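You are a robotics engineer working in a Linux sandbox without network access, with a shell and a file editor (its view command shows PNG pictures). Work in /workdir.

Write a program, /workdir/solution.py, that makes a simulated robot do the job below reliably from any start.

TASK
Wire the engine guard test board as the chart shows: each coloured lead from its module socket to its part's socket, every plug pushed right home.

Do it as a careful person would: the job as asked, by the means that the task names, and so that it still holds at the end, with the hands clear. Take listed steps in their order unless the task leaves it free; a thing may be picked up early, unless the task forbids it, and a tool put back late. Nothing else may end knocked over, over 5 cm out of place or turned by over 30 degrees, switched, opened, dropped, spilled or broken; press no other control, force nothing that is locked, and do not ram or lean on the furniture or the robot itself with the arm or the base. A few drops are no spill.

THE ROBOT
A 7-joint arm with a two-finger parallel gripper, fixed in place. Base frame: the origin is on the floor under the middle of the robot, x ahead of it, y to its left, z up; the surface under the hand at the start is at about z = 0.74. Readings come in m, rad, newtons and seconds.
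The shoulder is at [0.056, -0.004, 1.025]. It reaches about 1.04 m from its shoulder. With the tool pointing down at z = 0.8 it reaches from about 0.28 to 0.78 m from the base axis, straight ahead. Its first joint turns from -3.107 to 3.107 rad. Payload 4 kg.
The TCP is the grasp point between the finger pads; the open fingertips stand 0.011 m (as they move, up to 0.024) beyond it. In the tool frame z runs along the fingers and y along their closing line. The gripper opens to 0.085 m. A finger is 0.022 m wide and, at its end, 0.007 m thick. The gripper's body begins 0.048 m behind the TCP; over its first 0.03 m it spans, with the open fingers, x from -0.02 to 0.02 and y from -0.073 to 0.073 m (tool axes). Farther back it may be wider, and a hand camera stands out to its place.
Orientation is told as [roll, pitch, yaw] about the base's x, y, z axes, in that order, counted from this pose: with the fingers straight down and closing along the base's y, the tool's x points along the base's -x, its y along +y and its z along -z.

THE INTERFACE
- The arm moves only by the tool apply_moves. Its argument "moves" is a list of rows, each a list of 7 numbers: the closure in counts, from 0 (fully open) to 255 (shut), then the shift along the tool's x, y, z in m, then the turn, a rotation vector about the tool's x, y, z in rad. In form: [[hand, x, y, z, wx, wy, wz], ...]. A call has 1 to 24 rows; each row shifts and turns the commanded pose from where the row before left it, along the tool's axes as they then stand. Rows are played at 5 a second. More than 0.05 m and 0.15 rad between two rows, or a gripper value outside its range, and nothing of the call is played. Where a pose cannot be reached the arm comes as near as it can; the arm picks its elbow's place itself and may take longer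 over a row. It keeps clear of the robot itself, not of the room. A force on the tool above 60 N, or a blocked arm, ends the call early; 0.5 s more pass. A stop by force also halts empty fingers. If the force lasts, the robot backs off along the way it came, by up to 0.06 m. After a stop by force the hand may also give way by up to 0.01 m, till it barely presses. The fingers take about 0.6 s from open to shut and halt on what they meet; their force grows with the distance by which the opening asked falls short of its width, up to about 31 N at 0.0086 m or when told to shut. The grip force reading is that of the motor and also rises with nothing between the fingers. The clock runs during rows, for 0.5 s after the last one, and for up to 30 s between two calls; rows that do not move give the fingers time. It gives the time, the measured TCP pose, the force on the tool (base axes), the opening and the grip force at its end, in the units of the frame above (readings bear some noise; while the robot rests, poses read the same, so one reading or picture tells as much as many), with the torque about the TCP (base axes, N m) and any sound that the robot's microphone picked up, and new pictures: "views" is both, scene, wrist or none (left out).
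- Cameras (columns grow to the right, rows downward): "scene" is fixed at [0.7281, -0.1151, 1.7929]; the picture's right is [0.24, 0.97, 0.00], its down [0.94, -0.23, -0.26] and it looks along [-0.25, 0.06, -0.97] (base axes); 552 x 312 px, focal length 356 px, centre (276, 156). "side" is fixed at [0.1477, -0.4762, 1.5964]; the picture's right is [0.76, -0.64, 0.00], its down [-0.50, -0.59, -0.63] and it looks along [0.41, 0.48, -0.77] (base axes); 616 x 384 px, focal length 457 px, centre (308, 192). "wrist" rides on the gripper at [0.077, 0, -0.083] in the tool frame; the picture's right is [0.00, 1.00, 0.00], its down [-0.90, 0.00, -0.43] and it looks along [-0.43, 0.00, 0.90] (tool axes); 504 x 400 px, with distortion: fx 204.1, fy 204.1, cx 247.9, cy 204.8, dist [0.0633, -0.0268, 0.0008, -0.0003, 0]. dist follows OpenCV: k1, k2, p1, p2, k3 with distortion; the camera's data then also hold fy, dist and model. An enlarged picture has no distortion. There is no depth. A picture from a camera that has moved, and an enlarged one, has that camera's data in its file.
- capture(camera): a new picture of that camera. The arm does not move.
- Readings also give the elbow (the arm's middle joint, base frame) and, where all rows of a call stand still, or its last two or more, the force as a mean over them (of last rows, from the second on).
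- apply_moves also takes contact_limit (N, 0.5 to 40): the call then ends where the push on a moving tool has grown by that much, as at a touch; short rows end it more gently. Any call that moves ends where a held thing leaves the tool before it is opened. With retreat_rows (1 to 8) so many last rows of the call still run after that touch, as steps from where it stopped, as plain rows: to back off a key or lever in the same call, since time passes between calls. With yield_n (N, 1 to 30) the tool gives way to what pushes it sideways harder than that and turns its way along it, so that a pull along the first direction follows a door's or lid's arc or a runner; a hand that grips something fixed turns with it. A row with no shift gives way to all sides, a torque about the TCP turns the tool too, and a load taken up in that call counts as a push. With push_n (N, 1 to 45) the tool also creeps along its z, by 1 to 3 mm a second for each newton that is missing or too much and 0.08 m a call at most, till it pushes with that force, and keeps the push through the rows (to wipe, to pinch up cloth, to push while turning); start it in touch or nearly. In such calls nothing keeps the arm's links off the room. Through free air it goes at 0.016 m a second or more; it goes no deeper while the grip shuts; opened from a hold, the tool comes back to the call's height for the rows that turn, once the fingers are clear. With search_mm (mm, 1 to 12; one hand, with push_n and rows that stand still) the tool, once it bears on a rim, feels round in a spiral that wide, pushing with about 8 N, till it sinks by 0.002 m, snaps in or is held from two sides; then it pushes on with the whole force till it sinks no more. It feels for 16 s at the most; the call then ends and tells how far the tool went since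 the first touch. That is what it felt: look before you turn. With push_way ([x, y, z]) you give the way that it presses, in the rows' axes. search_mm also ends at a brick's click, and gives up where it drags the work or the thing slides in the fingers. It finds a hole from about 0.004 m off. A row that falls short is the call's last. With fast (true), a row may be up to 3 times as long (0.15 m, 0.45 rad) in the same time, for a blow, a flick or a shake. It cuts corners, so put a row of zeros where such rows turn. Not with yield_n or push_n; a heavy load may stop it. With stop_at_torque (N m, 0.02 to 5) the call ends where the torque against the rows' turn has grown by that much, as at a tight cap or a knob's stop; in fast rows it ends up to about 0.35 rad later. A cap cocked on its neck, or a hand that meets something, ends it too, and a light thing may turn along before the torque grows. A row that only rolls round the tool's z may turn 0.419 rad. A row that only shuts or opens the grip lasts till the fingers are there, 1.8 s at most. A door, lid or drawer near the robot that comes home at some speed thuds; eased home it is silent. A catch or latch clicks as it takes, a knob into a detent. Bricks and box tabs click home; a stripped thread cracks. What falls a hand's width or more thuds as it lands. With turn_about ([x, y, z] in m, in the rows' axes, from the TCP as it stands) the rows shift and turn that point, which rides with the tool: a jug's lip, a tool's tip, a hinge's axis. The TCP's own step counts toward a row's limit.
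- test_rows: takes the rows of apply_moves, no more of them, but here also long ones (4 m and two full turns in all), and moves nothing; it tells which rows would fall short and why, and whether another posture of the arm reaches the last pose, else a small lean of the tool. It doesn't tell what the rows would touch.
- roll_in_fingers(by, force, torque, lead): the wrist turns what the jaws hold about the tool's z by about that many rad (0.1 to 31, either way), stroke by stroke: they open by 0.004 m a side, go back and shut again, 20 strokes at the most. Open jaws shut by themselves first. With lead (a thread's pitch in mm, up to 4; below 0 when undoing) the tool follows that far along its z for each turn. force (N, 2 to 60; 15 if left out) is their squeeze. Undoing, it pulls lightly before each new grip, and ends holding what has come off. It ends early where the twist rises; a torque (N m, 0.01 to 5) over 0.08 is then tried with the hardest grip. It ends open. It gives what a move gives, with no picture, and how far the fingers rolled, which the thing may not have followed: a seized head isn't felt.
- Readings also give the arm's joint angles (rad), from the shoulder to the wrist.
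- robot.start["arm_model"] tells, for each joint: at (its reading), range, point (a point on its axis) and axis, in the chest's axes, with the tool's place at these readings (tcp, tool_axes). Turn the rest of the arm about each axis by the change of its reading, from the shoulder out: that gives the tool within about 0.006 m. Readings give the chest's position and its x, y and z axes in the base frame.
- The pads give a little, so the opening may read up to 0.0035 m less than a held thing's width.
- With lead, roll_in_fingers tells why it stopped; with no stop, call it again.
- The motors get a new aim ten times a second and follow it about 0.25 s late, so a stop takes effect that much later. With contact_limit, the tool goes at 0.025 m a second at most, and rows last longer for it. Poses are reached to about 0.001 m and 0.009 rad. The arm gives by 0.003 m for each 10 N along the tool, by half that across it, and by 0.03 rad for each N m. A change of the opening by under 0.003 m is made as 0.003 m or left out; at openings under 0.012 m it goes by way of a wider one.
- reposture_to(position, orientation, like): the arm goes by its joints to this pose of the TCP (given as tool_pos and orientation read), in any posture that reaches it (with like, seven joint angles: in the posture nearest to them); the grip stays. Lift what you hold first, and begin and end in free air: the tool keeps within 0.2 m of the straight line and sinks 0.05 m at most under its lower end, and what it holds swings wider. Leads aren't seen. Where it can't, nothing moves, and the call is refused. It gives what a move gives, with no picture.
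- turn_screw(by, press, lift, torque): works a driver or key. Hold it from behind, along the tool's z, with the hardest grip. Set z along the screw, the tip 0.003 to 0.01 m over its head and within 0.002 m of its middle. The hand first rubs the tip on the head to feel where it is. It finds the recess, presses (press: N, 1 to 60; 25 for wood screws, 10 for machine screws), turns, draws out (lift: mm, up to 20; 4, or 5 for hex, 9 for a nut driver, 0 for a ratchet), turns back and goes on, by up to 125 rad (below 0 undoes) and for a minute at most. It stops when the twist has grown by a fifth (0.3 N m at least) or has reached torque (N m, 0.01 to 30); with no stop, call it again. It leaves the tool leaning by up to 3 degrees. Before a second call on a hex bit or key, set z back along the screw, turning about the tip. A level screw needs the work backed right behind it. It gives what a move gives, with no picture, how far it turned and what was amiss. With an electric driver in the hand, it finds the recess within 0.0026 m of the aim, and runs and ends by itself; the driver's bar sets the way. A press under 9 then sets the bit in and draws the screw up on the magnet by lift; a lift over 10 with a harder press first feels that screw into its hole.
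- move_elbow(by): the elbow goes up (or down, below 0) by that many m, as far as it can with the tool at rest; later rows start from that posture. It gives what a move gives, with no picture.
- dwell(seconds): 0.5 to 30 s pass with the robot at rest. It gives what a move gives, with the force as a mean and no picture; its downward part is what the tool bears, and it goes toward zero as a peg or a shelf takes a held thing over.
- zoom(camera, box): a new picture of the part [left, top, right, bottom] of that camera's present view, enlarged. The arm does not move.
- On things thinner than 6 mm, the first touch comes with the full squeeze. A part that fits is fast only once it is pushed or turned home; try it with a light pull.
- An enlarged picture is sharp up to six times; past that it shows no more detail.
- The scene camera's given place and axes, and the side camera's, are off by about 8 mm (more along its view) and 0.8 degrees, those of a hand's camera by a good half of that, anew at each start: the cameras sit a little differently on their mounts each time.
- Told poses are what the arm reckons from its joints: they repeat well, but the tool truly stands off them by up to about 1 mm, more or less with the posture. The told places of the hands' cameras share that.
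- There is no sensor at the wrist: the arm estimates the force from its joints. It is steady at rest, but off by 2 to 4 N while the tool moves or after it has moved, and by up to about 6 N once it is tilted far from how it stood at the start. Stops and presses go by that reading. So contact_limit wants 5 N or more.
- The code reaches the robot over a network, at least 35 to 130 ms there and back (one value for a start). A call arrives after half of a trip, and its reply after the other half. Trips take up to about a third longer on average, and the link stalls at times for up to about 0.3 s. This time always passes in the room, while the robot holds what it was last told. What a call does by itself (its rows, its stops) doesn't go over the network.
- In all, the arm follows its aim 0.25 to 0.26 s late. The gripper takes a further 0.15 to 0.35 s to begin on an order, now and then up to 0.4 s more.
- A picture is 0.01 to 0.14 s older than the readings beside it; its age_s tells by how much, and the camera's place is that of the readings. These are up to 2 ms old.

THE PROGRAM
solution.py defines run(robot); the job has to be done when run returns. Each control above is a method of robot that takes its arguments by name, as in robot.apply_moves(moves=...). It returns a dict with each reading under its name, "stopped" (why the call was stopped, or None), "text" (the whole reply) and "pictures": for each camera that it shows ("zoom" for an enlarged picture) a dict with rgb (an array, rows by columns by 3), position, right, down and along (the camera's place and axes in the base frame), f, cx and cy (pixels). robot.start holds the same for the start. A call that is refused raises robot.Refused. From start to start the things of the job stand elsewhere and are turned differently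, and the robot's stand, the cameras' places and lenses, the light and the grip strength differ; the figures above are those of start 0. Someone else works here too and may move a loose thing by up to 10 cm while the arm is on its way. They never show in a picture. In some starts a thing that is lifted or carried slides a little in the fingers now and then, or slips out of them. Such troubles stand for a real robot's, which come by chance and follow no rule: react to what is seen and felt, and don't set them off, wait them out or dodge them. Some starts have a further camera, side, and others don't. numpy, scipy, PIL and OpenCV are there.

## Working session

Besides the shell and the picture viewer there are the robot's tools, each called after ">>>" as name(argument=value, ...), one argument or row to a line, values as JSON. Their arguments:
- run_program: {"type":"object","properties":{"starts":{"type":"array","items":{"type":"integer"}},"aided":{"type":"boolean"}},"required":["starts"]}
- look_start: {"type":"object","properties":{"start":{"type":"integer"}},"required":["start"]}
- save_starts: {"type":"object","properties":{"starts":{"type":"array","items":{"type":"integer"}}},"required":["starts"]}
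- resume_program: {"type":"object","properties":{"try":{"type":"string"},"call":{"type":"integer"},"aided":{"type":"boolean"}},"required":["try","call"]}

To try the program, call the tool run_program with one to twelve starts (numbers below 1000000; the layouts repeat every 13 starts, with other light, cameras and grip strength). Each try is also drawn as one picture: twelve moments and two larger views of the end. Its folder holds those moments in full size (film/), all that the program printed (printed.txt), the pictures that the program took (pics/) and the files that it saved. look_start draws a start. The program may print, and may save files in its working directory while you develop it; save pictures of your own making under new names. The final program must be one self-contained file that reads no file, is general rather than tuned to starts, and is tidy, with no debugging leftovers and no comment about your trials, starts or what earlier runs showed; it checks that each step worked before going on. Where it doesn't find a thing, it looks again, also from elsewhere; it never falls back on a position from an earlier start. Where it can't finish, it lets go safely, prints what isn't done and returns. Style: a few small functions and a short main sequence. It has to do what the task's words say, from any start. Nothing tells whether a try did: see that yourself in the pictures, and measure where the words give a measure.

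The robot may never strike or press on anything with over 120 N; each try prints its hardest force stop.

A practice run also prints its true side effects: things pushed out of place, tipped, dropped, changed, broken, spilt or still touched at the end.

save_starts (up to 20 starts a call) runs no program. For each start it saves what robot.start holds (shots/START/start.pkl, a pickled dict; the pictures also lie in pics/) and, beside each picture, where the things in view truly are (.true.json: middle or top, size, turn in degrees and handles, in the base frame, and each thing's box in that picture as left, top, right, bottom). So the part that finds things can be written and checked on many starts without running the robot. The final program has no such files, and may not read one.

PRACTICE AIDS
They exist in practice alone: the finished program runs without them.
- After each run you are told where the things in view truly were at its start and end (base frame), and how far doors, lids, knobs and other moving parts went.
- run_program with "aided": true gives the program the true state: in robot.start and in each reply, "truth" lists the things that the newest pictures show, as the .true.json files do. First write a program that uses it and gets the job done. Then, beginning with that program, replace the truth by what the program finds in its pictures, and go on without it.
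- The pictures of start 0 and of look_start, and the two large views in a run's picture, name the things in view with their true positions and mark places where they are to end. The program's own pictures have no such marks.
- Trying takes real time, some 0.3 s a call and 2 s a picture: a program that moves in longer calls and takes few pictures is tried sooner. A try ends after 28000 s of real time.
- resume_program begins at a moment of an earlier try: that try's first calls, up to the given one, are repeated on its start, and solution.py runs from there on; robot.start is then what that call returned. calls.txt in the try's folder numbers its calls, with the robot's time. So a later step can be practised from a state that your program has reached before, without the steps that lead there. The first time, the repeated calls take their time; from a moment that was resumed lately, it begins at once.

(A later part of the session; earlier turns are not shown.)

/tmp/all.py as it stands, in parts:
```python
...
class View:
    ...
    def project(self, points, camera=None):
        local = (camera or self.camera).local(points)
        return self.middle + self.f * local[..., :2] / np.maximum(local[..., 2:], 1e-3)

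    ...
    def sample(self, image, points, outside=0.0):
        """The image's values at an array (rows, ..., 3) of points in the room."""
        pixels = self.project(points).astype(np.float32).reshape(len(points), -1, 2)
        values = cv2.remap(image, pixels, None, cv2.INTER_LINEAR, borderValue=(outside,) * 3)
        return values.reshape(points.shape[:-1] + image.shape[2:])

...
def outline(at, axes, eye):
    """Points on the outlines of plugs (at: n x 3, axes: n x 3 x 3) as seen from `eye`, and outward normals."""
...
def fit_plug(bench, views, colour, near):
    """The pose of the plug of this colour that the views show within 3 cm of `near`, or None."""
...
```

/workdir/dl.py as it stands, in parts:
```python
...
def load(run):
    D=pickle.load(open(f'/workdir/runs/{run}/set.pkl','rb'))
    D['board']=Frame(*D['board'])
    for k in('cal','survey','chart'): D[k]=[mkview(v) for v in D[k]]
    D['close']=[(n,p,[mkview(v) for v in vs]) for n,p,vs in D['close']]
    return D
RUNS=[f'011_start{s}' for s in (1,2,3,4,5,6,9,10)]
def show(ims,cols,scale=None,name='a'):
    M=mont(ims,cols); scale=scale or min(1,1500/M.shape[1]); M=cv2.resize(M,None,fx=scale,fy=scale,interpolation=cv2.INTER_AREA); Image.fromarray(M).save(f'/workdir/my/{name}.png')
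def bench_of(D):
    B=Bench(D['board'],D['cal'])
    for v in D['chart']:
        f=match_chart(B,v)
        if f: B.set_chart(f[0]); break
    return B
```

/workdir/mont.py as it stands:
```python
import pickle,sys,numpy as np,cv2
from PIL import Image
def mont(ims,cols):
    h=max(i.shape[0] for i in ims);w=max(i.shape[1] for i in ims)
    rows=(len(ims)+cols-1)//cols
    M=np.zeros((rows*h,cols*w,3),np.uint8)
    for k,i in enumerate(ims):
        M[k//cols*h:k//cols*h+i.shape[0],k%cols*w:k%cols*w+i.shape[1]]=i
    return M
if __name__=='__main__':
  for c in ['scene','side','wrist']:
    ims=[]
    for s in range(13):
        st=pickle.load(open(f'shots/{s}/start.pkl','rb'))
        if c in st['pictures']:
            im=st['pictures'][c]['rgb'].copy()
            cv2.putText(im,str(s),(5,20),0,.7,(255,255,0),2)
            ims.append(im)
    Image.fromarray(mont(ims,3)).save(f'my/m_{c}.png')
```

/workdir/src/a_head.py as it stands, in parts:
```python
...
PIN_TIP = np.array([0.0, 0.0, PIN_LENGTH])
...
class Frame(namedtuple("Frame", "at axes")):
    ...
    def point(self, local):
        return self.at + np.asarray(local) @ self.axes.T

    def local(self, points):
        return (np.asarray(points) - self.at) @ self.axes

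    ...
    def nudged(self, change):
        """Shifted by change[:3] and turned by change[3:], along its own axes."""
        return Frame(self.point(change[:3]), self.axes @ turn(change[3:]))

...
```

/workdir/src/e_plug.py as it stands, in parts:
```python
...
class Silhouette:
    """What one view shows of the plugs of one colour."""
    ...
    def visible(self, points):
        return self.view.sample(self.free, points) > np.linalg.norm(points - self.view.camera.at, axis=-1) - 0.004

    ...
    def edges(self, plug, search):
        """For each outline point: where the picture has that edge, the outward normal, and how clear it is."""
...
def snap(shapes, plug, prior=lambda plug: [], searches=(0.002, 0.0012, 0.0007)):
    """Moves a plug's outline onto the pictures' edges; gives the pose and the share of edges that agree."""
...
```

```bash
cd /workdir; cat src/c_view.py src/d_board.py
```

```text
# ---------------------------------------------------------------- pictures

def camera_frame(picture):
    axes = np.column_stack([picture["right"], picture["down"], picture["along"]])
    return Frame(np.array(picture["position"]), Rotation.from_matrix(axes).as_matrix())


class View:
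    """An enlarged wrist picture with the pose and opening of the hand that took it."""

    def __init__(self, picture, mount_error, tool, width):
        self.rgb, self.f = picture["rgb"], picture["f"]
        self.middle = np.array([picture["cx"], picture["cy"]]) - 0.5
        self.told, self.tool, self.width = camera_frame(picture), tool, width
        self.camera = self.told.nudged(mount_error)

    def project(self, points, camera=None):
        local = (camera or self.camera).local(points)
        return self.middle + self.f * local[..., :2] / np.maximum(local[..., 2:], 1e-3)

    def ray(self, pixels):
        slopes = (np.asarray(pixels) - self.middle) / self.f
        return unit(np.concatenate([slopes, np.ones_like(slopes[..., :1])], -1) @ self.camera.axes.T)

    def at_height(self, pixels, z):
        ray = self.ray(pixels)
        return self.camera.at + ray * (z - self.camera.at[2]) / ray[..., 2:]

    def sample(self, image, points, outside=0.0):
        """The image's values at an array (rows, ..., 3) of points in the room."""
        pixels = self.project(points).astype(np.float32).reshape(len(points), -1, 2)
        values = cv2.remap(image, pixels, None, cv2.INTER_LINEAR, borderValue=(outside,) * 3)
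        return values.reshape(points.shape[:-1] + image.shape[2:])

    def ranges(self, boxes, margin=0.0):
        """For each pixel, how far off the nearest of the boxes is."""
        rows, columns = self.rgb.shape[:2]
        rays = self.ray(np.stack(np.meshgrid(np.arange(0.5, columns, 2), np.arange(0.5, rows, 2)), -1))
        nearest = np.min([np.full(rays.shape[:2], 9.0)] + [b.hit(self.camera.at, rays, margin) for b in boxes], 0)
        return cv2.resize(nearest.astype(np.float32), (columns, rows), interpolation=cv2.INTER_NEAREST)

    def balanced(self, grey):
        return cv2.GaussianBlur(self.rgb.astype(np.float32) / grey.astype(np.float32), (0, 0), 1)


def ramp(x, edge, width):
    return np.clip((x - edge) / width + 0.5, 0, 1)


def likeness(image, colour):
    """How much each pixel (0 to 1) looks like this lead colour; the board's grey is 1 in the image."""
    hue, saturation, value = np.moveaxis(cv2.cvtColor(image, cv2.COLOR_RGB2HSV), -1, 0)
    if colour == "black":
        return ramp(-value, -0.56, 0.14) * ramp(-saturation * value / (value + 0.08), -0.18, 0.1)
    if colour == "white":
        return ramp(value, 0.58, 0.15) * ramp(-saturation, -0.21, 0.1)
    low, high, vivid = HUES[colour]
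    hue = (hue + 60) % 360 - 60
    return ramp(hue, low, 4) * ramp(-hue, -high, 8) * ramp(saturation, vivid, 0.12) * ramp(value, 0.15, 0.1)


def thickness(mask):
    """For each pixel of a mask, the distance to its edge."""
    solid = cv2.morphologyEx((mask > 0.5).astype(np.uint8), cv2.MORPH_CLOSE, np.ones((3, 3), np.uint8))
    return cv2.distanceTransform(solid, cv2.DIST_L2, 5)


def plane_grid(middle, half, pitch):
    x, y = np.meshgrid(*[np.arange(-h, h, pitch) for h in half], indexing="ij")
    return middle + np.stack([x, y, 0 * x], -1)


# ---------------------------------------------------------------- the board

def find_rings(view, middle, half, pitch):
    """Centres of the socket rings, dark or glaring, on the level plane through `middle`."""
    grid = plane_grid(middle, half, pitch)
    grey = view.sample(view.rgb.mean(2, dtype=np.float32), grid, np.nan)
    n = int(0.0105 / pitch)
    radius = np.hypot(*np.mgrid[-n:n + 1, -n:n + 1]) * pitch
    inked = np.maximum(0.0022 - radius, 0.0005 - abs(radius - RING_RADIUS))
    pattern = cv2.GaussianBlur(np.clip(inked / pitch + 0.5, 0, 1).astype(np.float32), (0, 0), 1)
    unseen = cv2.dilate(np.isnan(grey).astype(np.uint8), np.ones_like(pattern, np.uint8))[n:-n, n:-n]
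    match = abs(cv2.matchTemplate(np.nan_to_num(grey), pattern, cv2.TM_CCOEFF_NORMED)) * (1 - unseen)
    peaks = (match == cv2.dilate(match, np.ones_like(pattern, np.uint8))) & (match > 0.55)
    rings = []
    for i, j in np.argwhere(peaks[1:-1, 1:-1]) + 1:
        fine = [(c - a) / (2 * (2 * b - a - c) + 1e-9) for a, b, c in (match[i - 1:i + 2, j], match[i, j - 1:j + 2])]
        rings.append(grid[i + n, j + n] + pitch * np.array([*fine, 0.0]))
    return np.array(rings).reshape(-1, 3)


def match_sockets(rings):
    """The board frame that puts the most sockets on these rings, or None."""
    best, most = None, 7
    for (a, b), (p, q) in itertools.product(itertools.combinations(rings, 2), itertools.permutations(SOCKETS, 2)):
        length = np.linalg.norm(q - p)
        if length > 0.12 and abs(np.linalg.norm(b - a) / length - 1) < 0.04:
            axes = turn(UP * (heading(b - a) - heading(q - p)))
            board = Frame((a + b - axes @ (p + q)) / 2, axes)
            gaps = np.linalg.norm(board.point(SOCKETS)[:, None] - rings, axis=2).min(1)
            score = np.sum(np.clip(1.2 - gaps / 0.012, 0, 1))
            if score > most:
                best, most = board, score
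    return best


def spot_board(arm):
    """The board's rough frame, from a search over the table."""
    for height, x, y in itertools.product((0.36, 0.28), (0.62, 0.72, 0.52), (-0.05, 0.1, -0.2)):
        middle = np.array([x, y, TABLE_Z + BOARD_HEIGHT])
        arm.go(next(arm.viewing_poses(middle, middle + [-0.03, 0.0, height], 1.3 * height), arm.aim), rest=2)
        board = match_sockets(find_rings(arm.zoom(middle, 1.3 * height), middle, (0.22, 0.28), 0.0007))
        if board:
            return board
    return None


def fit_board(arm, board):
    """Fits the board's frame and the wrist camera's mounting to the sockets, seen from all sides."""
    seen, views = [], []
    middle = board.point(SOCKETS.mean(0))
    for lean, spin, aside in (((0, 0), 0, 0.13), ((0, 0), 0, -0.13), ((0, -0.2), 1.5, -0.06), ((0.45, -0.2), 1.5, 0),
                              ((0, -0.6), 2.3, 0), ((0, -0.45), 0, 0), ((0, -0.2), -1.5, 0.06), ((-0.45, -0.2), -1.5, 0)):
        axes, aim = tool_axes(lean, spin), middle + aside * board.axes[:, 1]
        arm.go(Frame(aim - axes @ (arm.mount.at + [-0.05, 0.0, 0.24]), axes), rest=3)
        view = arm.zoom((aim + middle) / 2, 0.3)
        views.append(view)
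        for ring in find_rings(view, middle, (0.17, 0.17), 0.0004):
            gaps = np.linalg.norm(board.point(SOCKETS) - ring, axis=1)
            if gaps.min() < 0.021:
                seen.append((view, SOCKETS[gaps.argmin()], view.project(ring)))

    def placed(x):
        return board.nudged(np.r_[x[:3], 0.0, 0.0, x[3]])

    def misfit(x):
        return np.concatenate([v.project(placed(x).point(s), v.told.nudged(x[4:])) - pixel for v, s, pixel in seen])

    if len(seen) < 30:
        return None, views
    fit = least_squares(misfit, np.zeros(10), loss="soft_l1", x_scale=0.01)
    fit = least_squares(misfit, fit.x, loss="cauchy", x_scale=0.01)
    arm.mount_error = fit.x[4:]
    for view in views:
        view.camera = view.told.nudged(arm.mount_error)
    return (placed(fit.x) if np.median(abs(fit.fun)) < 1.5 else None), views


class Ground(namedtuple("Ground", "board heights")):
    """A height map of what stands on the table, in the board's frame, in cells of a millimetre."""

    def cells(self, points):
        local = self.board.local(points)
        index = np.clip((local[..., :2] + MAP_HALF) * 1000, 0, len(self.heights) - 1).astype(int)
        return index[..., 0], index[..., 1], local[..., 2]

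    def room(self, points):
        """How high each point is above it."""
        i, j, z = self.cells(points)
        return z - self.heights[i, j]

    def hand_room(self, tool, width):
        return min(self.room(tool.point(points)).min() for points in hand_points(width))

    def with_balls(self, centres, radius):
        offsets = plane_grid(np.zeros(3), (radius, radius), 0.0007).reshape(-1, 3)
        offsets = offsets[np.linalg.norm(offsets, axis=1) < radius]
        offsets[:, 2] = np.sqrt(radius ** 2 - np.sum(offsets ** 2, 1))
        i, j, z = self.cells(np.reshape(centres, (-1, 1, 3)) + offsets)
        heights = self.heights.copy()
        np.maximum.at(heights, (i, j), z.astype(np.float32))
        return Ground(self.board, heights)

    def widened(self, margin):
        return Ground(self.board, cv2.dilate(self.heights, np.ones((2 * int(margin * 1000) + 1,) * 2, np.uint8)))


class Bench:
    """What is known of the table: the board, the chart and where the plugs were last seen."""

    def __init__(self, board, views):
        self.board, self.table_z = board, board.at[2] - BOARD_HEIGHT
        patch = plane_grid(board.point([-0.02, 0.0, 0.0]), (0.05, 0.1), 0.004)
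        self.grey = np.nanmedian([v.sample(v.rgb.astype(np.float32), patch, np.nan) for v in views], (0, 1, 2))
        self.loose = {colour: [] for colour in COLOURS}
        self.plugged = {}
        self.set_chart(board.times(CHART_PLACE))

    def set_chart(self, chart):
        self.chart = chart
        self.fixtures = [Box(self.board, *fixture) for fixture in FIXTURES + [TABLE]] + [Box(chart, *CHART_SHEET)]
        heights = np.full((int(2000 * MAP_HALF),) * 2, -BOARD_HEIGHT, np.float32)
        for low, high, _ in FIXTURES + SURROUNDINGS:
            (i, j), (k, m) = ((np.array([low[:2], high[:2]]) + MAP_HALF) * 1000).round().astype(int)
            heights[i:k, j:m] = np.maximum(heights[i:k, j:m], high[2])
        sheet = chart.point(plane_grid(np.mean(CHART_SHEET[:2], 0), np.ptp(CHART_SHEET[:2], axis=0)[:2] / 2, 0.003))
        self.bare = Ground(self.board, heights).with_balls(sheet, 0.004)
        self.airspace = self.bare.widened(0.015)

    def clear(self, pose):
        """Whether the open hand is well away from everything here."""
        x, _, z = self.board.local(pose.point(hand_points(WIDE_OPEN)[1])).T
        return self.airspace.hand_room(pose, WIDE_OPEN) > 0.02 and not np.any((x > SHELF[0]) & (z > SHELF[1]))


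def route(arm, bench, goal):
    """Poses that lead to the goal clear of the furniture and within the arm's reach, or None."""
    for up, back in ((0.0, 0.0), (0.05, 0.0), (0.06, 0.08), (0.1, 0.18)):
        shift = up * UP - back * bench.board.axes[:, 0]
        goals = [arm.aim.moved(shift), goal.moved(shift), goal] if up else [goal]
        if all(map(bench.clear, path([arm.aim, *goals], 0.03))) and arm.can(goals):
            return goals
    return None


def look(arm, bench, point, eye, span):
    """An enlarged picture of `point` taken from `eye`, or None if the camera can't get there."""
    for pose in itertools.islice(filter(bench.clear, arm.viewing_poses(point, eye, span)), 0, 20, 3):
        goals = route(arm, bench, pose)
        if goals and arm.go(*goals, rest=2):
            return arm.zoom(point, span)
    return None


def match_chart(bench, view):
    """The chart's frame and the colour of each of its dots, or None where the view leaves doubt."""
    image, painted = view.balanced(bench.grey), [c for c in COLOURS if c != "white"]
    blots = [thickness(likeness(image, colour)) for colour in painted]
    any_blot, rng = cv2.GaussianBlur(np.max(blots, 0), (0, 0), 2), np.random.default_rng(0)
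    chart = bench.board.times(CHART_PLACE)
    for scale in (1.0, 0.2, 0.05):
        x, y, yaw = scale * rng.uniform(-1, 1, (3, 20000, 1)) * np.reshape([0.06, 0.1, 0.3], (3, 1, 1))
        at, axes = chart.at + np.hstack([x, y, 0 * x]), turn(yaw * UP) @ chart.axes
        dots = at[:, None] + CHART_DOTS @ axes.transpose(0, 2, 1)
        best = np.sum(view.sample(any_blot, dots) * np.linalg.norm(dots - view.camera.at, axis=-1), 1).argmax()
        chart = Frame(at[best], axes[best])
    radii = np.array([view.sample(blot, dots[best][None])[0] for blot in blots]).T
    radii *= np.linalg.norm(dots[best] - view.camera.at, axis=1, keepdims=True) / view.f
    wiring = [painted[r.argmax()] if r.max() > 0.004 else "white" for r in radii]
    return (chart, wiring) if sorted(wiring[:6]) == sorted(wiring[6:]) == sorted(COLOURS) else None


def read_chart(arm, bench):
    """The lead colour that the chart shows for each socket, or None."""
    for eye in ((-0.07, 0.0, 0.3), (-0.08, 0.1, 0.26), (-0.08, -0.1, 0.26), (-0.14, 0.0, 0.24)):
        view = look(arm, bench, bench.chart.at, bench.board.point(eye), 0.58)
        found = view and match_chart(bench, view)
        if found:
            bench.set_chart(found[0])
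            return found[1]
    return None
```

```bash
cd /workdir; cat src/e_plug.py dl.py t_fit.py dev/lab.py dev/e5.py dev/e6.py
```

```text
# ---------------------------------------------------------------- finding plugs

def blobs(bench, view, colour):
    """Rough places of the things in a view that have this colour and a plug's thickness."""
    fixtures = bench.fixtures
    floor = view.ranges(fixtures)
    alike = view.ranges([b for b in fixtures if colour in b.alike] + hand_boxes(view.tool, view.width)[:7], 0.002)
    mask = likeness(view.balanced(bench.grey), colour) * (alike > floor)
    radius = thickness(mask) * (np.minimum(floor, 1) - 0.015) / view.f
    _, patch = cv2.connectedComponents((radius > 0.003).astype(np.uint8))
    radius[np.isin(patch, patch[radius > 0.0115])] = 0
    radius = cv2.GaussianBlur(radius, (0, 0), 0.002 * view.f / np.median(floor))
    places = []
    while radius.max() > 0.0036:
        row, column = np.unravel_index(radius.argmax(), radius.shape)
        places.append((radius.max(), view.camera.at + view.ray([column, row]) * (floor[row, column] - 0.011)))
        cv2.circle(radius, (int(column), int(row)), int(0.022 * view.f / floor[row, column]), 0, -1)
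    return places


def outline(at, axes, eye):
    """Points on the outlines of plugs (at: n x 3, axes: n x 3 x 3) as seen from `eye`, and outward normals."""
    fillet = 0.0008
    radius, arc = PLUG_RADIUS - fillet, np.linspace(0.2, np.pi - 0.2, 11)[:, None]
    at, sleeve, axis = at[:, None], axes[:, None, :, 0], axes[:, None, :, 2]
    points, normals = [], []
    for way, z in ((1, -fillet), (-1, fillet - PLUG_LENGTH)):
        sight = unit(at + z * axis - eye)
        facing = np.sum(axis * sight, -1, keepdims=True)
        side = unit(np.cross(axis, sight))
        normal = unit(side * abs(facing) * np.cos(arc) + way * np.cross(sight, side) * np.sin(arc))
        rim = side * np.cos(arc) - way * np.sign(facing) * np.cross(side, axis) * np.sin(arc)
        points.append(at + z * axis + radius * rim + fillet * normal)
        normals.append(normal)
    for line, size, middles in ((axis, PLUG_RADIUS, at + np.linspace(-0.002, -0.026, 10)[:, None] * axis),
                                (sleeve, SLEEVE_RADIUS, at + SLEEVE_Z * axis + np.linspace(0.01, 0.016, 4)[:, None] * sleeve)):
        side = unit(np.cross(line, middles - eye))
        points += [middles + size * side, middles - size * side]
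        normals += [side, -side]
    return np.concatenate(points, 1), np.concatenate(normals, 1)


class Silhouette:
    """What one view shows of the plugs of one colour."""

    def __init__(self, bench, view, colour):
        self.view, self.image = view, view.balanced(bench.grey)
        self.mask = likeness(self.image, colour)
        self.soft = cv2.GaussianBlur(self.mask, (0, 0), view.f / 250)
        self.free = view.ranges(bench.fixtures + hand_boxes(view.tool, view.width + 0.003)[:7])

    def visible(self, points):
        return self.view.sample(self.free, points) > np.linalg.norm(points - self.view.camera.at, axis=-1) - 0.004

    def contrast(self, at, axes, gap):
        """For each plug pose and outline point, how much more of the colour lies inside than outside."""
        points, normals = outline(at, axes, self.view.camera.at)
        inside, outside = (self.view.sample(self.soft, points + g * normals) for g in (-gap, gap))
        return np.where(self.visible(points), inside * (1.25 - outside), 0.4)

    def edges(self, plug, search):
        """For each outline point: where the picture has that edge, the outward normal, and how clear it is."""
        points, normals = (a[0] for a in outline(plug.at[None], plug.axes[None], self.view.camera.at))
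        steps = np.arange(-search - 0.0008, search + 0.00085, 0.0001)
        lines = points[:, None] + steps[:, None] * normals[:, None]
        colours, mask = np.sqrt(self.view.sample(self.image, lines) + 0.02), self.view.sample(self.mask, lines)
        change = colours[:, 10:-6] - colours[:, 6:-10]
        slope = np.linalg.norm(change - 0.7 * change.mean(-1, keepdims=True), axis=-1)
        clear = slope * (0.03 + mask[:, :-16]) * (1.3 - mask[:, 16:]) * (1 - 0.4 * (steps[8:-8] / search) ** 2)
        peak = clear.argmax(1)
        near = slope ** 4 * (abs(np.arange(slope.shape[1]) - peak[:, None]) <= 3) + 1e-15
        found = points + normals * (near @ steps[8:-8] / near.sum(1))[:, None]
        return found, normals, np.clip(clear.max(1) / 0.02 - 0.15, 0, 1) * self.visible(points + 0.001 * normals)


def best_poses(shapes, at, axes, gap, count, part=slice(0, -8)):
    score = sum(s.contrast(at, axes, gap)[:, part].mean(1) for s in shapes)
    return [Frame(at[i], axes[i]) for i in np.argsort(-score)[:count]]


def scatter(plug, shift, swing, count, rng):
    """Poses round a plug's, turned about its middle; the first is its own."""
    noise = rng.normal(size=(count, 6)) * (np.arange(count) > 0)[:, None]
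    axes = plug.axes @ turn(swing * noise[:, 3:] * [1, 1, 0])
    return plug.point(PLUG_MIDDLE) + shift * noise[:, :3] - axes @ PLUG_MIDDLE, axes


def with_sleeve(shapes, plug):
    """The same body, with its pin and sleeve on the sides where the pictures show the sleeve."""
    axes = np.array([plug.axes @ turn([flip, 0, 0]) @ turn(UP * angle)
                     for flip in (0, np.pi) for angle in np.arange(0, 2 * np.pi, 0.13)])
    return best_poses(shapes, plug.point(PLUG_MIDDLE) - axes @ PLUG_MIDDLE, axes, 0.0013, 1, slice(-8, None))[0]


def snap(shapes, plug, prior=lambda plug: [], searches=(0.002, 0.0012, 0.0007)):
    """Moves a plug's outline onto the pictures' edges; gives the pose and the share of edges that agree."""
    for search in searches:
        edges = [s.edges(plug, search) for s in shapes]

        def gaps(change):
            moved, all_gaps = plug.nudged(change), []
            for shape, (found, normals, _) in zip(shapes, edges):
                eye = shape.view.camera.at
                points = outline(moved.at[None], moved.axes[None], eye)[0][0]
                along = np.linalg.norm(found - eye, axis=1, keepdims=True)
                all_gaps.append(np.sum((eye + unit(points - eye) * along - found) * normals, 1))
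            return np.concatenate(all_gaps)

        weight = np.concatenate([e[2] for e in edges])
        fit = least_squares(lambda c: np.r_[gaps(c) * weight / (search / 4), prior(plug.nudged(c)), c[3:] * 2],
                            np.zeros(6), loss="cauchy", x_scale=[0.001] * 3 + [0.05] * 3, max_nfev=12)
        agreeing = np.mean((abs(gaps(fit.x)) < 0.0004) * weight)
        plug = plug.nudged(fit.x)
    return plug, agreeing


def fit_plug(bench, views, colour, near):
    """The pose of the plug of this colour that the views show within 3 cm of `near`, or None."""
    shapes, rng = [Silhouette(bench, view, colour) for view in views], np.random.default_rng(0)
    grid = near + np.mgrid[-15:16, -15:16, -15:16].reshape(3, 31, -1).transpose(1, 2, 0) * 0.002
    depth = [np.where(s.visible(grid), s.view.sample(thickness(s.mask), grid) / s.view.f
                      * np.linalg.norm(grid - s.view.camera.at, axis=-1), 0.003) for s in shapes]
    core = np.mean(np.minimum(depth, PLUG_RADIUS), 0) - 0.02 * np.linalg.norm(grid - near, axis=-1)
    core[grid[..., 2] < bench.table_z + 0.004] = 0
    middles = grid.reshape(-1, 3)[rng.choice(np.argsort(-core.ravel())[:80], 3000)]
    axes = Rotation.random(3000, random_state=0).as_matrix()
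    guesses = best_poses(shapes, middles - axes @ PLUG_MIDDLE, axes, 0.002, 5)
    for shift, swing in ((0.003, 0.2), (0.002, 0.12), (0.001, 0.08), (0.0006, 0.04)):
        guesses = [best_poses(shapes, *scatter(g, shift, swing, 100, rng), 0.0015, 1)[0] for g in guesses]
    plug = best_poses(shapes, *map(np.array, zip(*guesses)), 0.0015, 1)[0]
    plug, agreeing = snap(shapes, with_sleeve(shapes, plug))
    return plug, agreeing


def close_views(arm, bench, point):
    """Enlarged pictures of a place from four sides, each as slanting as the things round it allow."""
    views = []
    for side in (0, 1, 2, 3):
        for slant in (0.65, 0.4, 0.15):
            way = bench.board.axes @ (UP + np.tan(slant) * level(side * np.pi / 2))
            eye = point + way * max(bench.table_z + 0.2 - point[2], 0.16)
            hidden = min(box.hit(point - 0.004 * UP, unit(way)) for box in bench.fixtures) < 0.3
            view = None if hidden and slant > 0.2 else look(arm, bench, point, eye, 0.11)
            if view:
                views.append(view)
                break
    return views


import glob,pickle,sys,numpy as np,cv2
from PIL import Image
from mont import mont
src=''.join(open(f).read() for f in sorted(glob.glob('/workdir/src/*.py')))
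open('/tmp/all.py','w').write(src)
exec(compile(src,'/tmp/all.py','exec'),globals())
def mkview(d):
    v=View.__new__(View)
    for k,x in d.items(): setattr(v,k,Frame(*x) if k in('told','tool','camera') else x)
    if v.rgb.ndim<3: v.rgb=np.ascontiguousarray(cv2.imdecode(v.rgb,1)[...,::-1])
    return v
def load(run):
    D=pickle.load(open(f'/workdir/runs/{run}/set.pkl','rb'))
    D['board']=Frame(*D['board'])
    for k in('cal','survey','chart'): D[k]=[mkview(v) for v in D[k]]
    D['close']=[(n,p,[mkview(v) for v in vs]) for n,p,vs in D['close']]
    return D
RUNS=[f'011_start{s}' for s in (1,2,3,4,5,6,9,10)]
def show(ims,cols,scale=None,name='a'):
    M=mont(ims,cols); scale=scale or min(1,1500/M.shape[1]); M=cv2.resize(M,None,fx=scale,fy=scale,interpolation=cv2.INTER_AREA); Image.fromarray(M).save(f'/workdir/my/{name}.png')
def bench_of(D):
    B=Bench(D['board'],D['cal'])
    for v in D['chart']:
        f=match_chart(B,v)
        if f: B.set_chart(f[0]); break
    return B
from dl import *
import time
def draw(v,plug,c=None):
    im=v.rgb.copy()
    P=outline(plug.at[None],plug.axes[None],v.camera.at)[0][0]
    for q in v.project(np.r_[P,plug.point([PIN_TIP])]): cv2.circle(im,(int(round(q[0]*4)),int(round(q[1]*4))),5,(255,0,255),-1,cv2.LINE_AA,2)
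    q=np.clip(v.project(plug.point([0,0,-.005]) if c is None else c).astype(int)-[150,130],0,[im.shape[1]-300,im.shape[0]-260])
    return im[q[1]:q[1]+260,q[0]:q[0]+300]
def one(r):
    D=load(r); B=bench_of(D); o=[]; ims=[]; E=[]
    for n,p,vs in D['close']:
        t0=time.time()
        plug,ag=fit_plug(B,vs,n.split()[0],p+([.003,-.004,.003] if n!='white' else [0,0,0]))
        tilt=np.degrees(np.arccos(-plug.axes[2,2]))
        if n=='white':
            o.append(f"whi t{tilt:.0f} a{ag:.2f}"); bad='white' in sys.argv
        else:
            t=[t for t in D['truth'] if np.allclose(t['centre'],p)][0]
            e=np.linalg.norm(plug.point([.005,0,-.005])-p)*1000
            yaw=np.degrees(wrapped(heading(plug.axes[:,0])-np.radians(t['yaw'])))
            o.append(f"{n[:3]}{'|' if t['tilt']<20 else '_'}{e:.1f} {tilt-t['tilt']:.0f} {yaw:.0f} a{ag:.2f}")
            bad=(e>2.5 or abs(tilt-t['tilt'])>4) and 'white' not in sys.argv; E.append((e,tilt-t['tilt'],yaw,ag))
        if bad: ims+=([draw(v,plug,p) for v in vs]+[np.zeros((260,300,3),np.uint8)]*4)[:4]
    return r[4:]+' '+', '.join(o),ims,E,time.time()-t0
if __name__=='__main__':
    cv2.setNumThreads(1)
    R=multiprocessing.Pool(2).map(one,RUNS)
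    for x in R: print(x[0])
    E=np.abs(np.concatenate([x[2] for x in R])); print('median',np.round(np.median(E,0),2),'90%',np.round(np.percentile(E,90,0),2),'t',R[0][3])
    ims=sum((x[1] for x in R),[]); print(len(ims)//4)
    k=int(sys.argv[1])*40 if sys.argv[1:] else 0
    if ims: show(ims[k:k+40],8)


# ---- experiment helpers
import pickle
STD=['clock','tool_pos','orient','force','wrist_t','grip','finger','joint','elbow','chest','mean f']
LOG=open('log.txt','w'); SHEET=[]; DATA=[]
def say(*a): print(*a,file=LOG,flush=True)
def log(arm,tag=''):
    r=arm.reading
    say(tag,round(r['clock'],1),np.round(np.array(r['tool_pos'])*1000,1).tolist(),'F',arm.force.tolist(),'T',np.round(r['wrist_torque'],2).tolist(),'w',r['gripper_width'],'aim',np.round((arm.aim.at-arm.pose.at)*1000,1).tolist(),r['stopped'] or '',[l for l in r['text'].split('\n') if not any(l.startswith(k) for k in STD) and not l.startswith('truth')] or '')
def snapshot(arm,point,span,tag):
    v=arm.zoom(point,span); im=cv2.resize(v.rgb,(375,300),interpolation=cv2.INTER_AREA)
    q=(v.project(point)+.5)*375/v.rgb.shape[1]; cv2.drawMarker(im,(int(q[0]),int(q[1])),(255,0,255),0,7)
    cv2.putText(im,tag,(3,14),0,.5,(0,255,255),1); SHEET.append(im); DATA.append((tag,plain(vars(v)))); return v
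def outside(arm,point,span,tag,cam='side'):
    c=arm.robot.start['pictures'][cam]
    x,y,z=camera_frame(c).local(point); u,v=c['cx']+c['f']*x/z,c['cy']+c['f']*y/z; h=c['f']*span/z/2
    H,W=c['rgb'].shape[:2]
    p=arm.robot.zoom(camera=cam,box=[int(max(0,u-h)),int(max(0,v-h*.8)),int(min(W,u+h)),int(min(H,v+h*.8))])['pictures']['zoom']
    im=cv2.resize(p['rgb'],(375,300),interpolation=cv2.INTER_AREA); cv2.putText(im,tag,(3,14),0,.5,(0,255,255),1); SHEET.append(im)
def truths(arm,word):
    r=arm.robot.capture(camera='wrist')
    for t in r.get('truth',[]):
        if word in t['name'] and 'plug' in t['name']: say('   truth',t)
def plain(o):
    if isinstance(o,Frame): return tuple(o)
    if isinstance(o,dict): return {k:plain(v) for k,v in o.items()}
    if isinstance(o,(list,tuple)): return [plain(v) for v in o]
    return o
def begin(robot,err):
    arm=Arm(robot); arm.mount_error=np.array(err)
    arm.play([Frame(arm.pose.at+(PARKED-arm.pose.at)*t,arm.pose.axes) for t in np.linspace(0,1,8)[1:]])
    arm.repose(Frame(PARKED,tool_axes((0,0),0)))
    return arm
def run(robot):
    try: main(robot)
    finally:
        pickle.dump(DATA,open('data.pkl','wb'))
        n=len(SHEET); M=np.zeros((max(1,(n+3)//4)*300,1500,3),np.uint8)
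        for k,i in enumerate(SHEET): M[k//4*300:k//4*300+300,k%4*375:k%4*375+375]=i
        cv2.imwrite('sheet.jpg',M[...,::-1])
ERR0=[-0.00164, -0.00236, -0.00558, 0.00358, -0.00203, 0.00371]
BOARD0=Frame(np.array([.6099,-.06,.7703]),np.eye(3))

def tilted(h,l):
    a=level(h); z=a*np.sin(l)-UP*np.cos(l); x=a*np.cos(l)+UP*np.sin(l)
    return np.c_[x,np.cross(z,x),z]
def main(robot):
    arm=begin(robot,ERR0); b=BOARD0
    h=np.radians(105); a=level(h); s=level(h-np.pi/2)
    plug=Frame(np.array([.3184,.1737,.747]),np.c_[s,np.cross(a,s),a])
    R=tilted(h,np.radians(53))
    corner=plug.point([0,0,-.0175])-UP*.006
    T=Frame(corner-R@[-.011,0,.024],R)
    arm.open_to(.03)
    arm.go(T.moved(UP*.08),rest=2); log(arm,'hover'); say(arm.reading['joint angles'],arm.reading['elbow'])
    arm.go(T.moved(UP*.01),step=.02,rest=2); log(arm,'+10')
    arm.go(T,step=.004,rest=2); log(arm,'at'); snapshot(arm,plug.point(PLUG_MIDDLE),.07,'at'); outside(arm,T.at,.25,'at')
    for dz in (-.001,-.002,-.003): arm.go(T.moved(UP*dz),step=.004,rest=2,bearing=True); log(arm,f'down {dz}')
    arm.go(T,step=.004,rest=2); log(arm,'at')
    arm.open_to(0); log(arm,'grip'); held=arm.pose.inverse().times(plug); say('held',held)
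    snapshot(arm,plug.point(PLUG_MIDDLE),.07,'grip')
    arm.go(T.moved(UP*.08),step=.02,rest=2); log(arm,'up')
    snapshot(arm,arm.pose.times(held).point(PIN_TIP),.1,'up')
    S=b.point(SOCKETS[8]); sl=level(np.radians(200)); P=Frame(S,np.c_[sl,np.cross(-UP,sl),-UP])
    def over(dz): return P.moved(UP*dz).times(held.inverse())
    say(lean_and_spin(over(0)))
    arm.go(over(.08)); log(arm,'hover'); say(arm.reading['joint angles'],arm.reading['elbow'])
    arm.go(over(.021),step=.02,rest=2); log(arm,'over'); snapshot(arm,S,.07,'over'); outside(arm,S,.3,'over'); truths(arm,'green')
    F0=arm.force
    for dz in (.018,.016,.014,.012,.010,.008,.006,.004):
        arm.go(over(dz),step=.003,rest=3,bearing=True); log(arm,f'dz {dz} got {arm.pose.times(held).at[2]-S[2]:.4f}')
        if dz in(.016,): snapshot(arm,S,.07,f'dz {dz}')
        if arm.force[2]-F0[2]>13: break
    snapshot(arm,S,.07,f'dz {dz}'); truths(arm,'green')
    arm.go(over(dz+.004),step=.003,rest=2,bearing=True); log(arm,'relax')
    arm.open_to(.03); log(arm,'open')
    arm.go(arm.aim.moved(UP*.05),step=.02); snapshot(arm,S,.07,'let go'); truths(arm,'green')
    arm.open_to(0); R=tool_axes((0,0),0)
    def top(dz): return Frame(S+UP*(dz+.028+.024),R)
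    arm.go(top(.04),rest=2); log(arm,'above'); F0=arm.force
    for dz in np.arange(.014,-.022,-.002):
        arm.go(top(dz),step=.01,rest=3,bearing=True); log(arm,f'press {dz:.3f} got {arm.pose.at[2]-top(0).at[2]:.4f}')
        if arm.force[2]-F0[2]>45: break
    arm.go(top(.05),step=.02,rest=2); log(arm,'up'); snapshot(arm,S,.08,'end'); truths(arm,'green')
    arm.go(top(.005),step=.02,rest=2); arm.stay(12,push_n=30,bearing=True); log(arm,'push_n')
    arm.stay(3,bearing=True); log(arm,'stay')
    arm.go(arm.aim.moved(UP*.05),step=.02,rest=2,bearing=True); log(arm,'up')
    outside(arm,S,.4,'end')
def pack(v):
    d=plain(vars(v)); d['rgb']=cv2.imencode('.jpg',v.rgb[...,::-1],[cv2.IMWRITE_JPEG_QUALITY,98,cv2.IMWRITE_JPEG_SAMPLING_FACTOR,cv2.IMWRITE_JPEG_SAMPLING_FACTOR_444])[1]; return d
def main(robot):
    arm=begin(robot,np.zeros(6)); D={'survey':[],'close':[],'chart':[]}
    truth=[t for t in robot.start['truth'] if 'plug' in t['name']]
    try:
        b=spot_board(arm); b,views=fit_board(arm,b); say(b.at,arm.mount_error); B=Bench(b,views)
        D.update(board=tuple(b),cal=[pack(v) for v in views],truth=truth,err=arm.mount_error)
        for e in ([-.04,0,.3],[-.06,.15,.26]):
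            v=look(arm,B,B.chart.at,b.point(e),.46); log(arm,f'chart {bool(v)}')
            if v: D['chart'].append(pack(v))
        pts=[(t['name'],np.array(t['centre'])) for t in truth]
        for u,v in ((.07,.28),(-.22,.28),(-.22,0),(0,0),(-.22,-.28),(.07,-.28)):
            w=look(arm,B,b.point([u,v,-.03]),b.point([u-.03,.78*v,.31]),.44); log(arm,f'tile {bool(w)}')
            if w: D['survey'].append(pack(w))
        pts+=[('white',p) for s,p in sorted(blobs(B,w,'white'),key=lambda x:-x[0])[:2]]
        pts.sort(key=lambda t:t[1][1])
        for name,p in pts:
            vs=close_views(arm,B,p+np.random.normal(size=3)*[.003,.003,0]+[0,0,.004]); log(arm,f'{name} {len(vs)} {[int(np.degrees(np.arccos(unit(v.camera.at-p)[2]))) for v in vs]}')
            D['close'].append((name,p,[pack(v) for v in vs]))
    finally:
        pickle.dump(plain(D),open('set.pkl','wb'))
```

```bash
cd /workdir; export OMP_NUM_THREADS=1 OPENBLAS_NUM_THREADS=1; cat > t_one.py <<'E'
from dl import *
import sys
r=RUNS[int(sys.argv[1])]; D=load(r); B=bench_of(D)
for i,(n,p,vs) in enumerate(D['close']):
    t=[t for t in D['truth'] if np.allclose(t['centre'],p)]
    print(i,n,np.round(B.board.local(p)*1000),len(vs),t and {k:t[0][k] for k in t[0] if k in('tilt','yaw','size')})
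ims=[]
for i in map(int,sys.argv[2:]):
    n,p,vs=D['close'][i]
    plug,ag=fit_plug(B,vs,n.split()[0],p)
    for v in vs:
        q=np.clip(v.project(p).astype(int)-[150,150],0,[v.rgb.shape[1]-300,v.rgb.shape[0]-300])
        k=1.25
        im=cv2.resize(v.rgb[q[1]:q[1]+300,q[0]:q[0]+300],None,fx=k,fy=k,interpolation=cv2.INTER_CUBIC)
        P=outline(plug.at[None],plug.axes[None],v.camera.at)[0][0]
        for w in v.project(np.r_[P,plug.point([PIN_TIP])]):
            w=(w-q+.5)*k-.5; cv2.circle(im,(int(round(w[0]*4)),int(round(w[1]*4))),4,(255,0,255),-1,cv2.LINE_AA,2)
        ims.append(im)
print(v.rgb.shape,v.f)
show(ims,4)
E
python t_one.py 1 0 3 6
```

```text
0 yellow test plug [-228. -291.  -23.] 4 {'size': [0.024, 0.014, 0.046], 'yaw': -34.0, 'tilt': 90}
1 white [ 177. -279.  -20.] 4 []
2 white [ 162. -276.  -20.] 4 []
3 red test plug [ -21. -237.   -0.] 4 {'size': [0.024, 0.014, 0.046], 'yaw': -90.0, 'tilt': 0}
4 red test plug [  21. -237.   -0.] 4 {'size': [0.024, 0.014, 0.046], 'yaw': -90.0, 'tilt': 0}
5 yellow test plug [-169. -184.  -24.] 4 {'size': [0.024, 0.014, 0.046], 'yaw': -106.0, 'tilt': 90}
6 blue test plug [ 49. 194. -18.] 4 {'size': [0.024, 0.014, 0.046], 'yaw': 93.0, 'tilt': 79}
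7 green test plug [-173.  196.  -24.] 4 {'size': [0.024, 0.014, 0.046], 'yaw': -35.0, 'tilt': 90}
8 black test plug [ 10. 199. -22.] 4 {'size': [0.024, 0.014, 0.046], 'yaw': -75.0, 'tilt': 90}
9 green test plug [-63. 237.  -0.] 4 {'size': [0.024, 0.014, 0.046], 'yaw': 90.0, 'tilt': 0}
10 black test plug [-21. 237.  -0.] 4 {'size': [0.024, 0.014, 0.046], 'yaw': 90.0, 'tilt': 0}
11 blue test plug [105. 237.  -0.] 4 {'size': [0.024, 0.014, 0.046], 'yaw': 90.0, 'tilt': 0}
(396, 504, 3) 795.2
```

View /workdir/my/a.png

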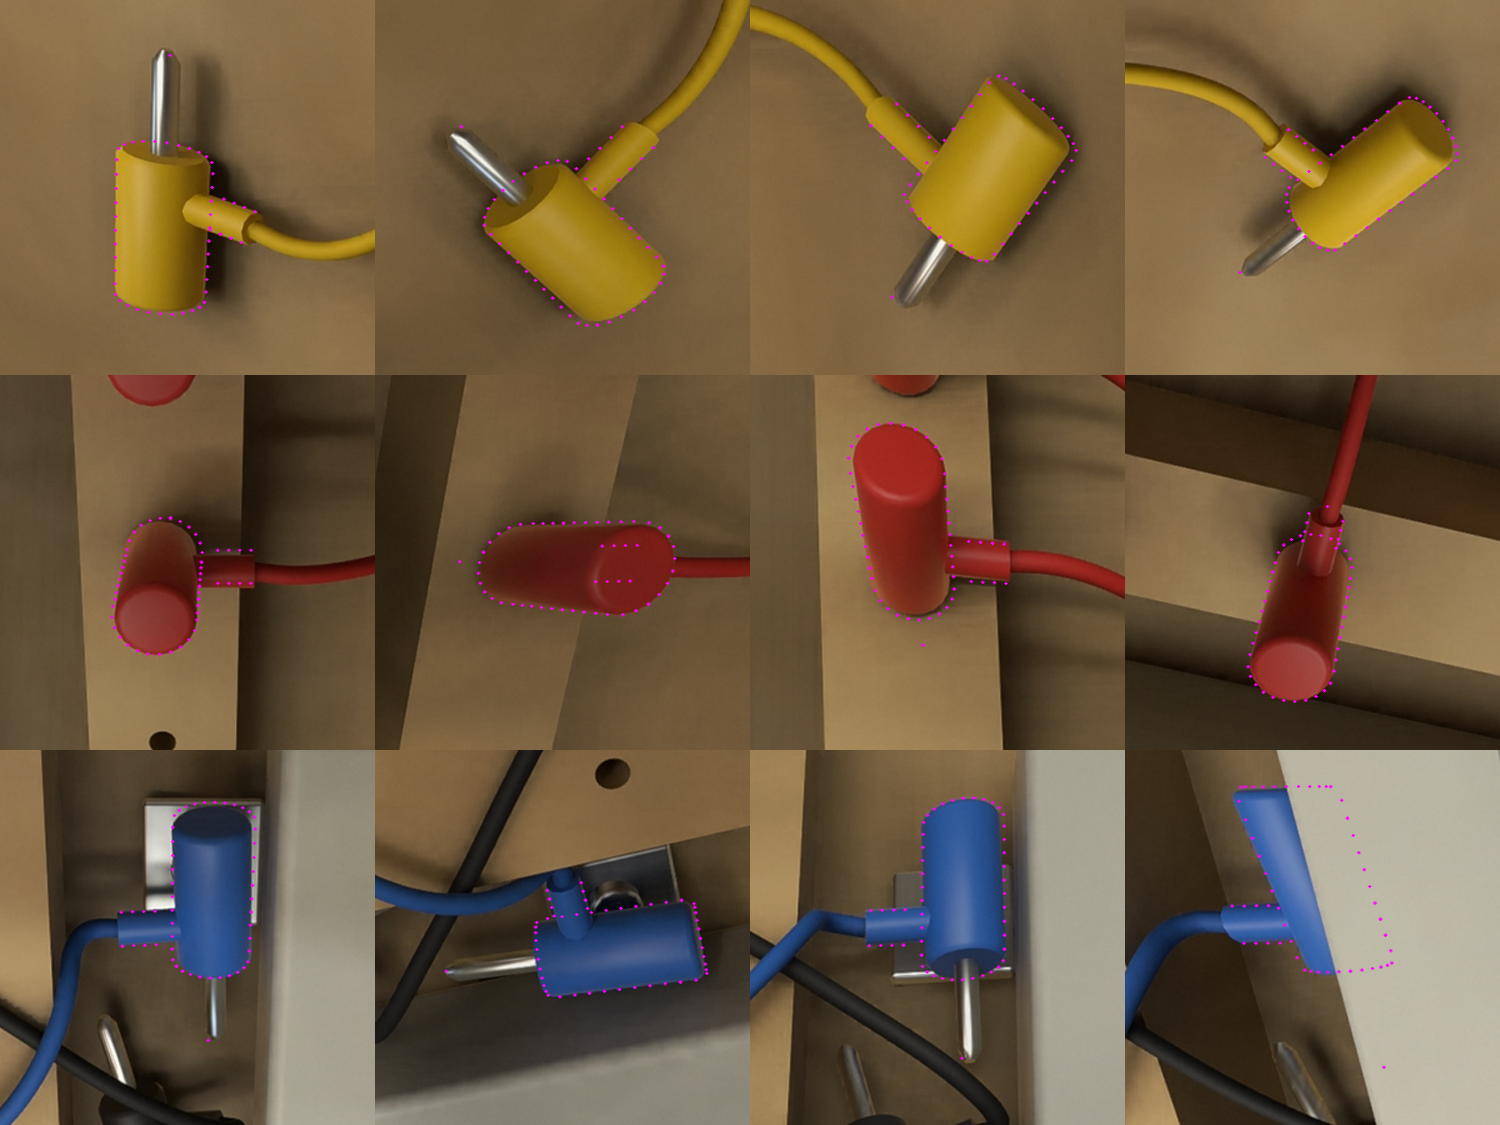

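```bash
cd /workdir; export OMP_NUM_THREADS=1 OPENBLAS_NUM_THREADS=1; python - <<'E'
import re
s=open('src/e_plug.py').read()
a=s.index("    def edges(self"); b=s.index("def best_poses")
s=s[:a]+'''    def edges(self, plug, search):
        """The outline's points and normals, how far out the picture has each edge, and how clear it is."""
        points, normals = (a[0] for a in outline(plug.at[None], plug.axes[None], self.view.camera.at))
        steps = np.arange(-search - 0.0008, search + 0.00085, 0.0001)
        lines = points[:, None] + steps[:, None] * normals[:, None]
        colours, mask = np.sqrt(self.view.sample(self.image, lines) + 0.02), self.view.sample(self.mask, lines)
        change = colours[:, 10:-6] - colours[:, 6:-10]
        slope = np.linalg.norm(change - 0.7 * change.mean(-1, keepdims=True), axis=-1)
        clear = slope * (0.03 + mask[:, :-16]) * (1.3 - mask[:, 16:]) * (1 - 0.4 * (steps[8:-8] / search) ** 2)
        near = slope ** 4 * (abs(np.arange(slope.shape[1]) - clear.argmax(1)[:, None]) <= 3) + 1e-15
        weights = np.clip(clear.max(1) / 0.02 - 0.15, 0, 1) * self.visible(points + 0.001 * normals)
        return points, normals, near @ steps[8:-8] / near.sum(1), weights


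'''+s[b:]
a=s.index("def snap("); b=s.index("def fit_plug")
s=s[:a]+'''def snap(shapes, plug):
    """Moves a plug's outline onto the pictures' edges; gives the pose and the share of edges that agree."""
    for search in (0.002, 0.002, 0.0014, 0.001, 0.001, 0.0007):
        points, normals, gaps, clear = map(np.concatenate, zip(*(s.edges(plug, search) for s in shapes)))
        normals = normals @ plug.axes
        slopes = np.c_[normals, np.cross(plug.local(points), normals), np.ones(len(gaps))]
        change = np.zeros(7)
        for _ in range(5):
            weighted = slopes.T * clear / (1 + (4 * (gaps - slopes @ change) / search) ** 2)
            change = np.linalg.solve(weighted @ slopes + np.diag([0.1] * 3 + [2e-5] * 3 + [3]), weighted @ gaps)
        plug = plug.nudged(change[:6])
    return plug, np.mean((abs(gaps - slopes @ change) < 0.0004) * clear)


'''+s[b:]
open('src/e_plug.py','w').write(s)
E
cat > t_dim.py <<'E'
from dl import *
def one(r):
    D=load(r); B=bench_of(D); out=[]
    for n,p,vs in D['close']:
        t=[t for t in D['truth'] if np.allclose(t['centre'],p)]
        if not t or 'black' in n or t[0]['tilt']<60: continue
        plug,ag=fit_plug(B,vs,n.split()[0],p)
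        if ag<.5: continue
        for v in vs:
            P,N,g,c=Silhouette(B,v,n.split()[0]).edges(plug,.0012)
            out.append(np.c_[plug.local(P),N@plug.axes,g,c,np.arange(len(g))])
    return np.concatenate(out)
if __name__=='__main__':
    import multiprocessing
    cv2.setNumThreads(1)
    R=np.concatenate(multiprocessing.Pool(2).map(one,RUNS)); R=R[R[:,7]>.7]
    for k in range(50): 
        x=R[R[:,8]==k]; print(k,np.round(np.median(x[:,6])*1000,2),end=' | ')
    S=R[R[:,8]>=42]
    print('\nsleeve z',np.median(S[S[:,5]>.7,6]),np.median(S[S[:,5]<-.7,6]))
E
python t_dim.py; python t_fit.py
```

```text
0 -0.3 | 1 -0.25 | 2 -0.17 | 3 -0.11 | 4 -0.17 | 5 -0.21 | 6 -0.15 | 7 -0.14 | 8 -0.26 | 9 -0.45 | 10 -0.56 | 11 -0.66 | 12 -0.53 | 13 -0.44 | 14 -0.37 | 15 -0.33 | 16 -0.33 | 17 -0.34 | 18 -0.36 | 19 -0.4 | 20 -0.43 | 21 -0.43 | 22 -0.12 | 23 -0.13 | 24 -0.12 | 25 -0.18 | 26 -0.21 | 27 -0.24 | 28 -0.28 | 29 -0.34 | 30 -0.37 | 31 -0.45 | 32 -0.42 | 33 -0.32 | 34 -0.46 | 35 -0.31 | 36 -0.22 | 37 -0.2 | 38 -0.19 | 39 -0.17 | 40 -0.14 | 41 -0.14 | 42 -0.52 | 43 -0.47 | 44 -0.45 | 45 -0.45 | 46 0.41 | 47 0.34 | 48 0.2 | 49 0.13 | 
sleeve z -0.00048115440395154227 0.00028618895298482445
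start1 yel|0.6 1 -0 a0.61, red|0.5 0 -0 a0.85, whi t16 a0.39, whi t25 a0.34, red_0.9 4 -3 a0.64, yel_1.0 3 -4 a0.75, gre_0.9 -0 -0 a0.73, gre_0.6 1 -1 a0.80, bla_1.1 2 -4 a0.38, bla_2.0 -27 -2 a0.40, blu|2.4 7 3 a0.50, blu_1.7 1 -1 a0.78
start2 yel_0.6 0 -0 a0.85, whi t92 a0.67, whi t91 a0.75, red|0.5 0 -0 a0.84, red|0.5 0 -0 a0.85, yel_1.0 -1 -1 a0.86, blu_1.1 -0 -1 a0.72, gre_0.4 1 -0 a0.82, bla_0.4 2 -3 a0.50, gre|0.9 2 1 a0.63, bla|53.6 94 -169 a0.47, blu|1.1 2 0 a0.58
start3 whi t93 a0.70, yel_1.0 2 -1 a0.81, yel|0.6 -0 0 a0.65, red|0.2 -0 -3 a0.72, whi t1 a0.52, red_1.3 -3 -2 a0.69, blu_2.8 -4 -2 a0.90, blu_1.3 -3 -2 a0.62, bla_0.9 1 3 a0.45, bla_32.0 -2 -157 a0.48, gre|0.9 0 -2 a0.82, gre_0.7 0 -1 a0.78
start4 whi t91 a0.58, whi t93 a0.50, yel|0.9 1 -0 a0.73, yel|0.9 1 -0 a0.67, red|0.9 1 -1 a0.86, red|0.9 1 -1 a0.86, bla_0.6 2 -3 a0.40, gre|0.3 1 0 a0.70, gre|0.3 1 0 a0.65, bla|18.2 28 89 a0.08, blu|1.2 0 0 a0.56, blu_1.6 2 -2 a0.83
start5 whi t91 a0.58, yel_1.3 2 -1 a0.76, red|1.0 0 -0 a0.80, red|0.9 0 -1 a0.80, whi t1 a0.52, yel_1.5 -0 -2 a0.52, blu_1.6 6 -4 a0.63, gre_1.4 -0 -1 a0.84, gre|0.8 2 -1 a0.65, bla|13.6 38 -1 a0.32, bla|13.0 39 17 a0.30, blu_0.9 -0 -2 a0.79
start6 whi t93 a0.54, whi t91 a0.56, yel_1.3 -0 -0 a0.75, red|1.5 2 -2 a0.63, red_0.9 -0 -3 a0.44, yel_0.7 -2 -2 a0.55, gre_0.3 1 -1 a0.84, gre_0.4 3 -3 a0.75, bla|18.5 55 -1 a0.27, bla|8.2 140 -179 a0.11, blu|2.6 7 -1 a0.50, blu|3.2 10 1 a0.45
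start9 whi t90 a0.62, whi t89 a0.61, red|0.3 0 1 a0.85, red|0.3 0 1 a0.86, yel_0.8 -0 -1 a0.81, yel_0.3 2 -2 a0.82, gre_1.2 -1 -1 a0.76, gre_0.6 -1 -2 a0.68, blu_0.4 1 -0 a0.72, bla_0.4 4 -2 a0.45, bla|14.6 41 -3 a0.23, blu_1.5 -2 -1 a0.81
start10 whi t90 a0.54, whi t90 a0.60, yel_2.2 1 -1 a0.71, yel|1.5 1 1 a0.63, red|1.3 2 1 a0.63, red|1.5 1 0 a0.81, bla_1.6 -3 -2 a0.43, gre_1.2 -1 -1 a0.63, gre|2.1 4 2 a0.58, bla|15.1 42 -1 a0.26, blu|2.3 1 -0 a0.65, blu_2.5 0 0 a0.83
median [1.01 1.17 1.2  0.69] 90% [ 8.69 27.48  3.41  0.85] t 0.5866553783416748
16
```

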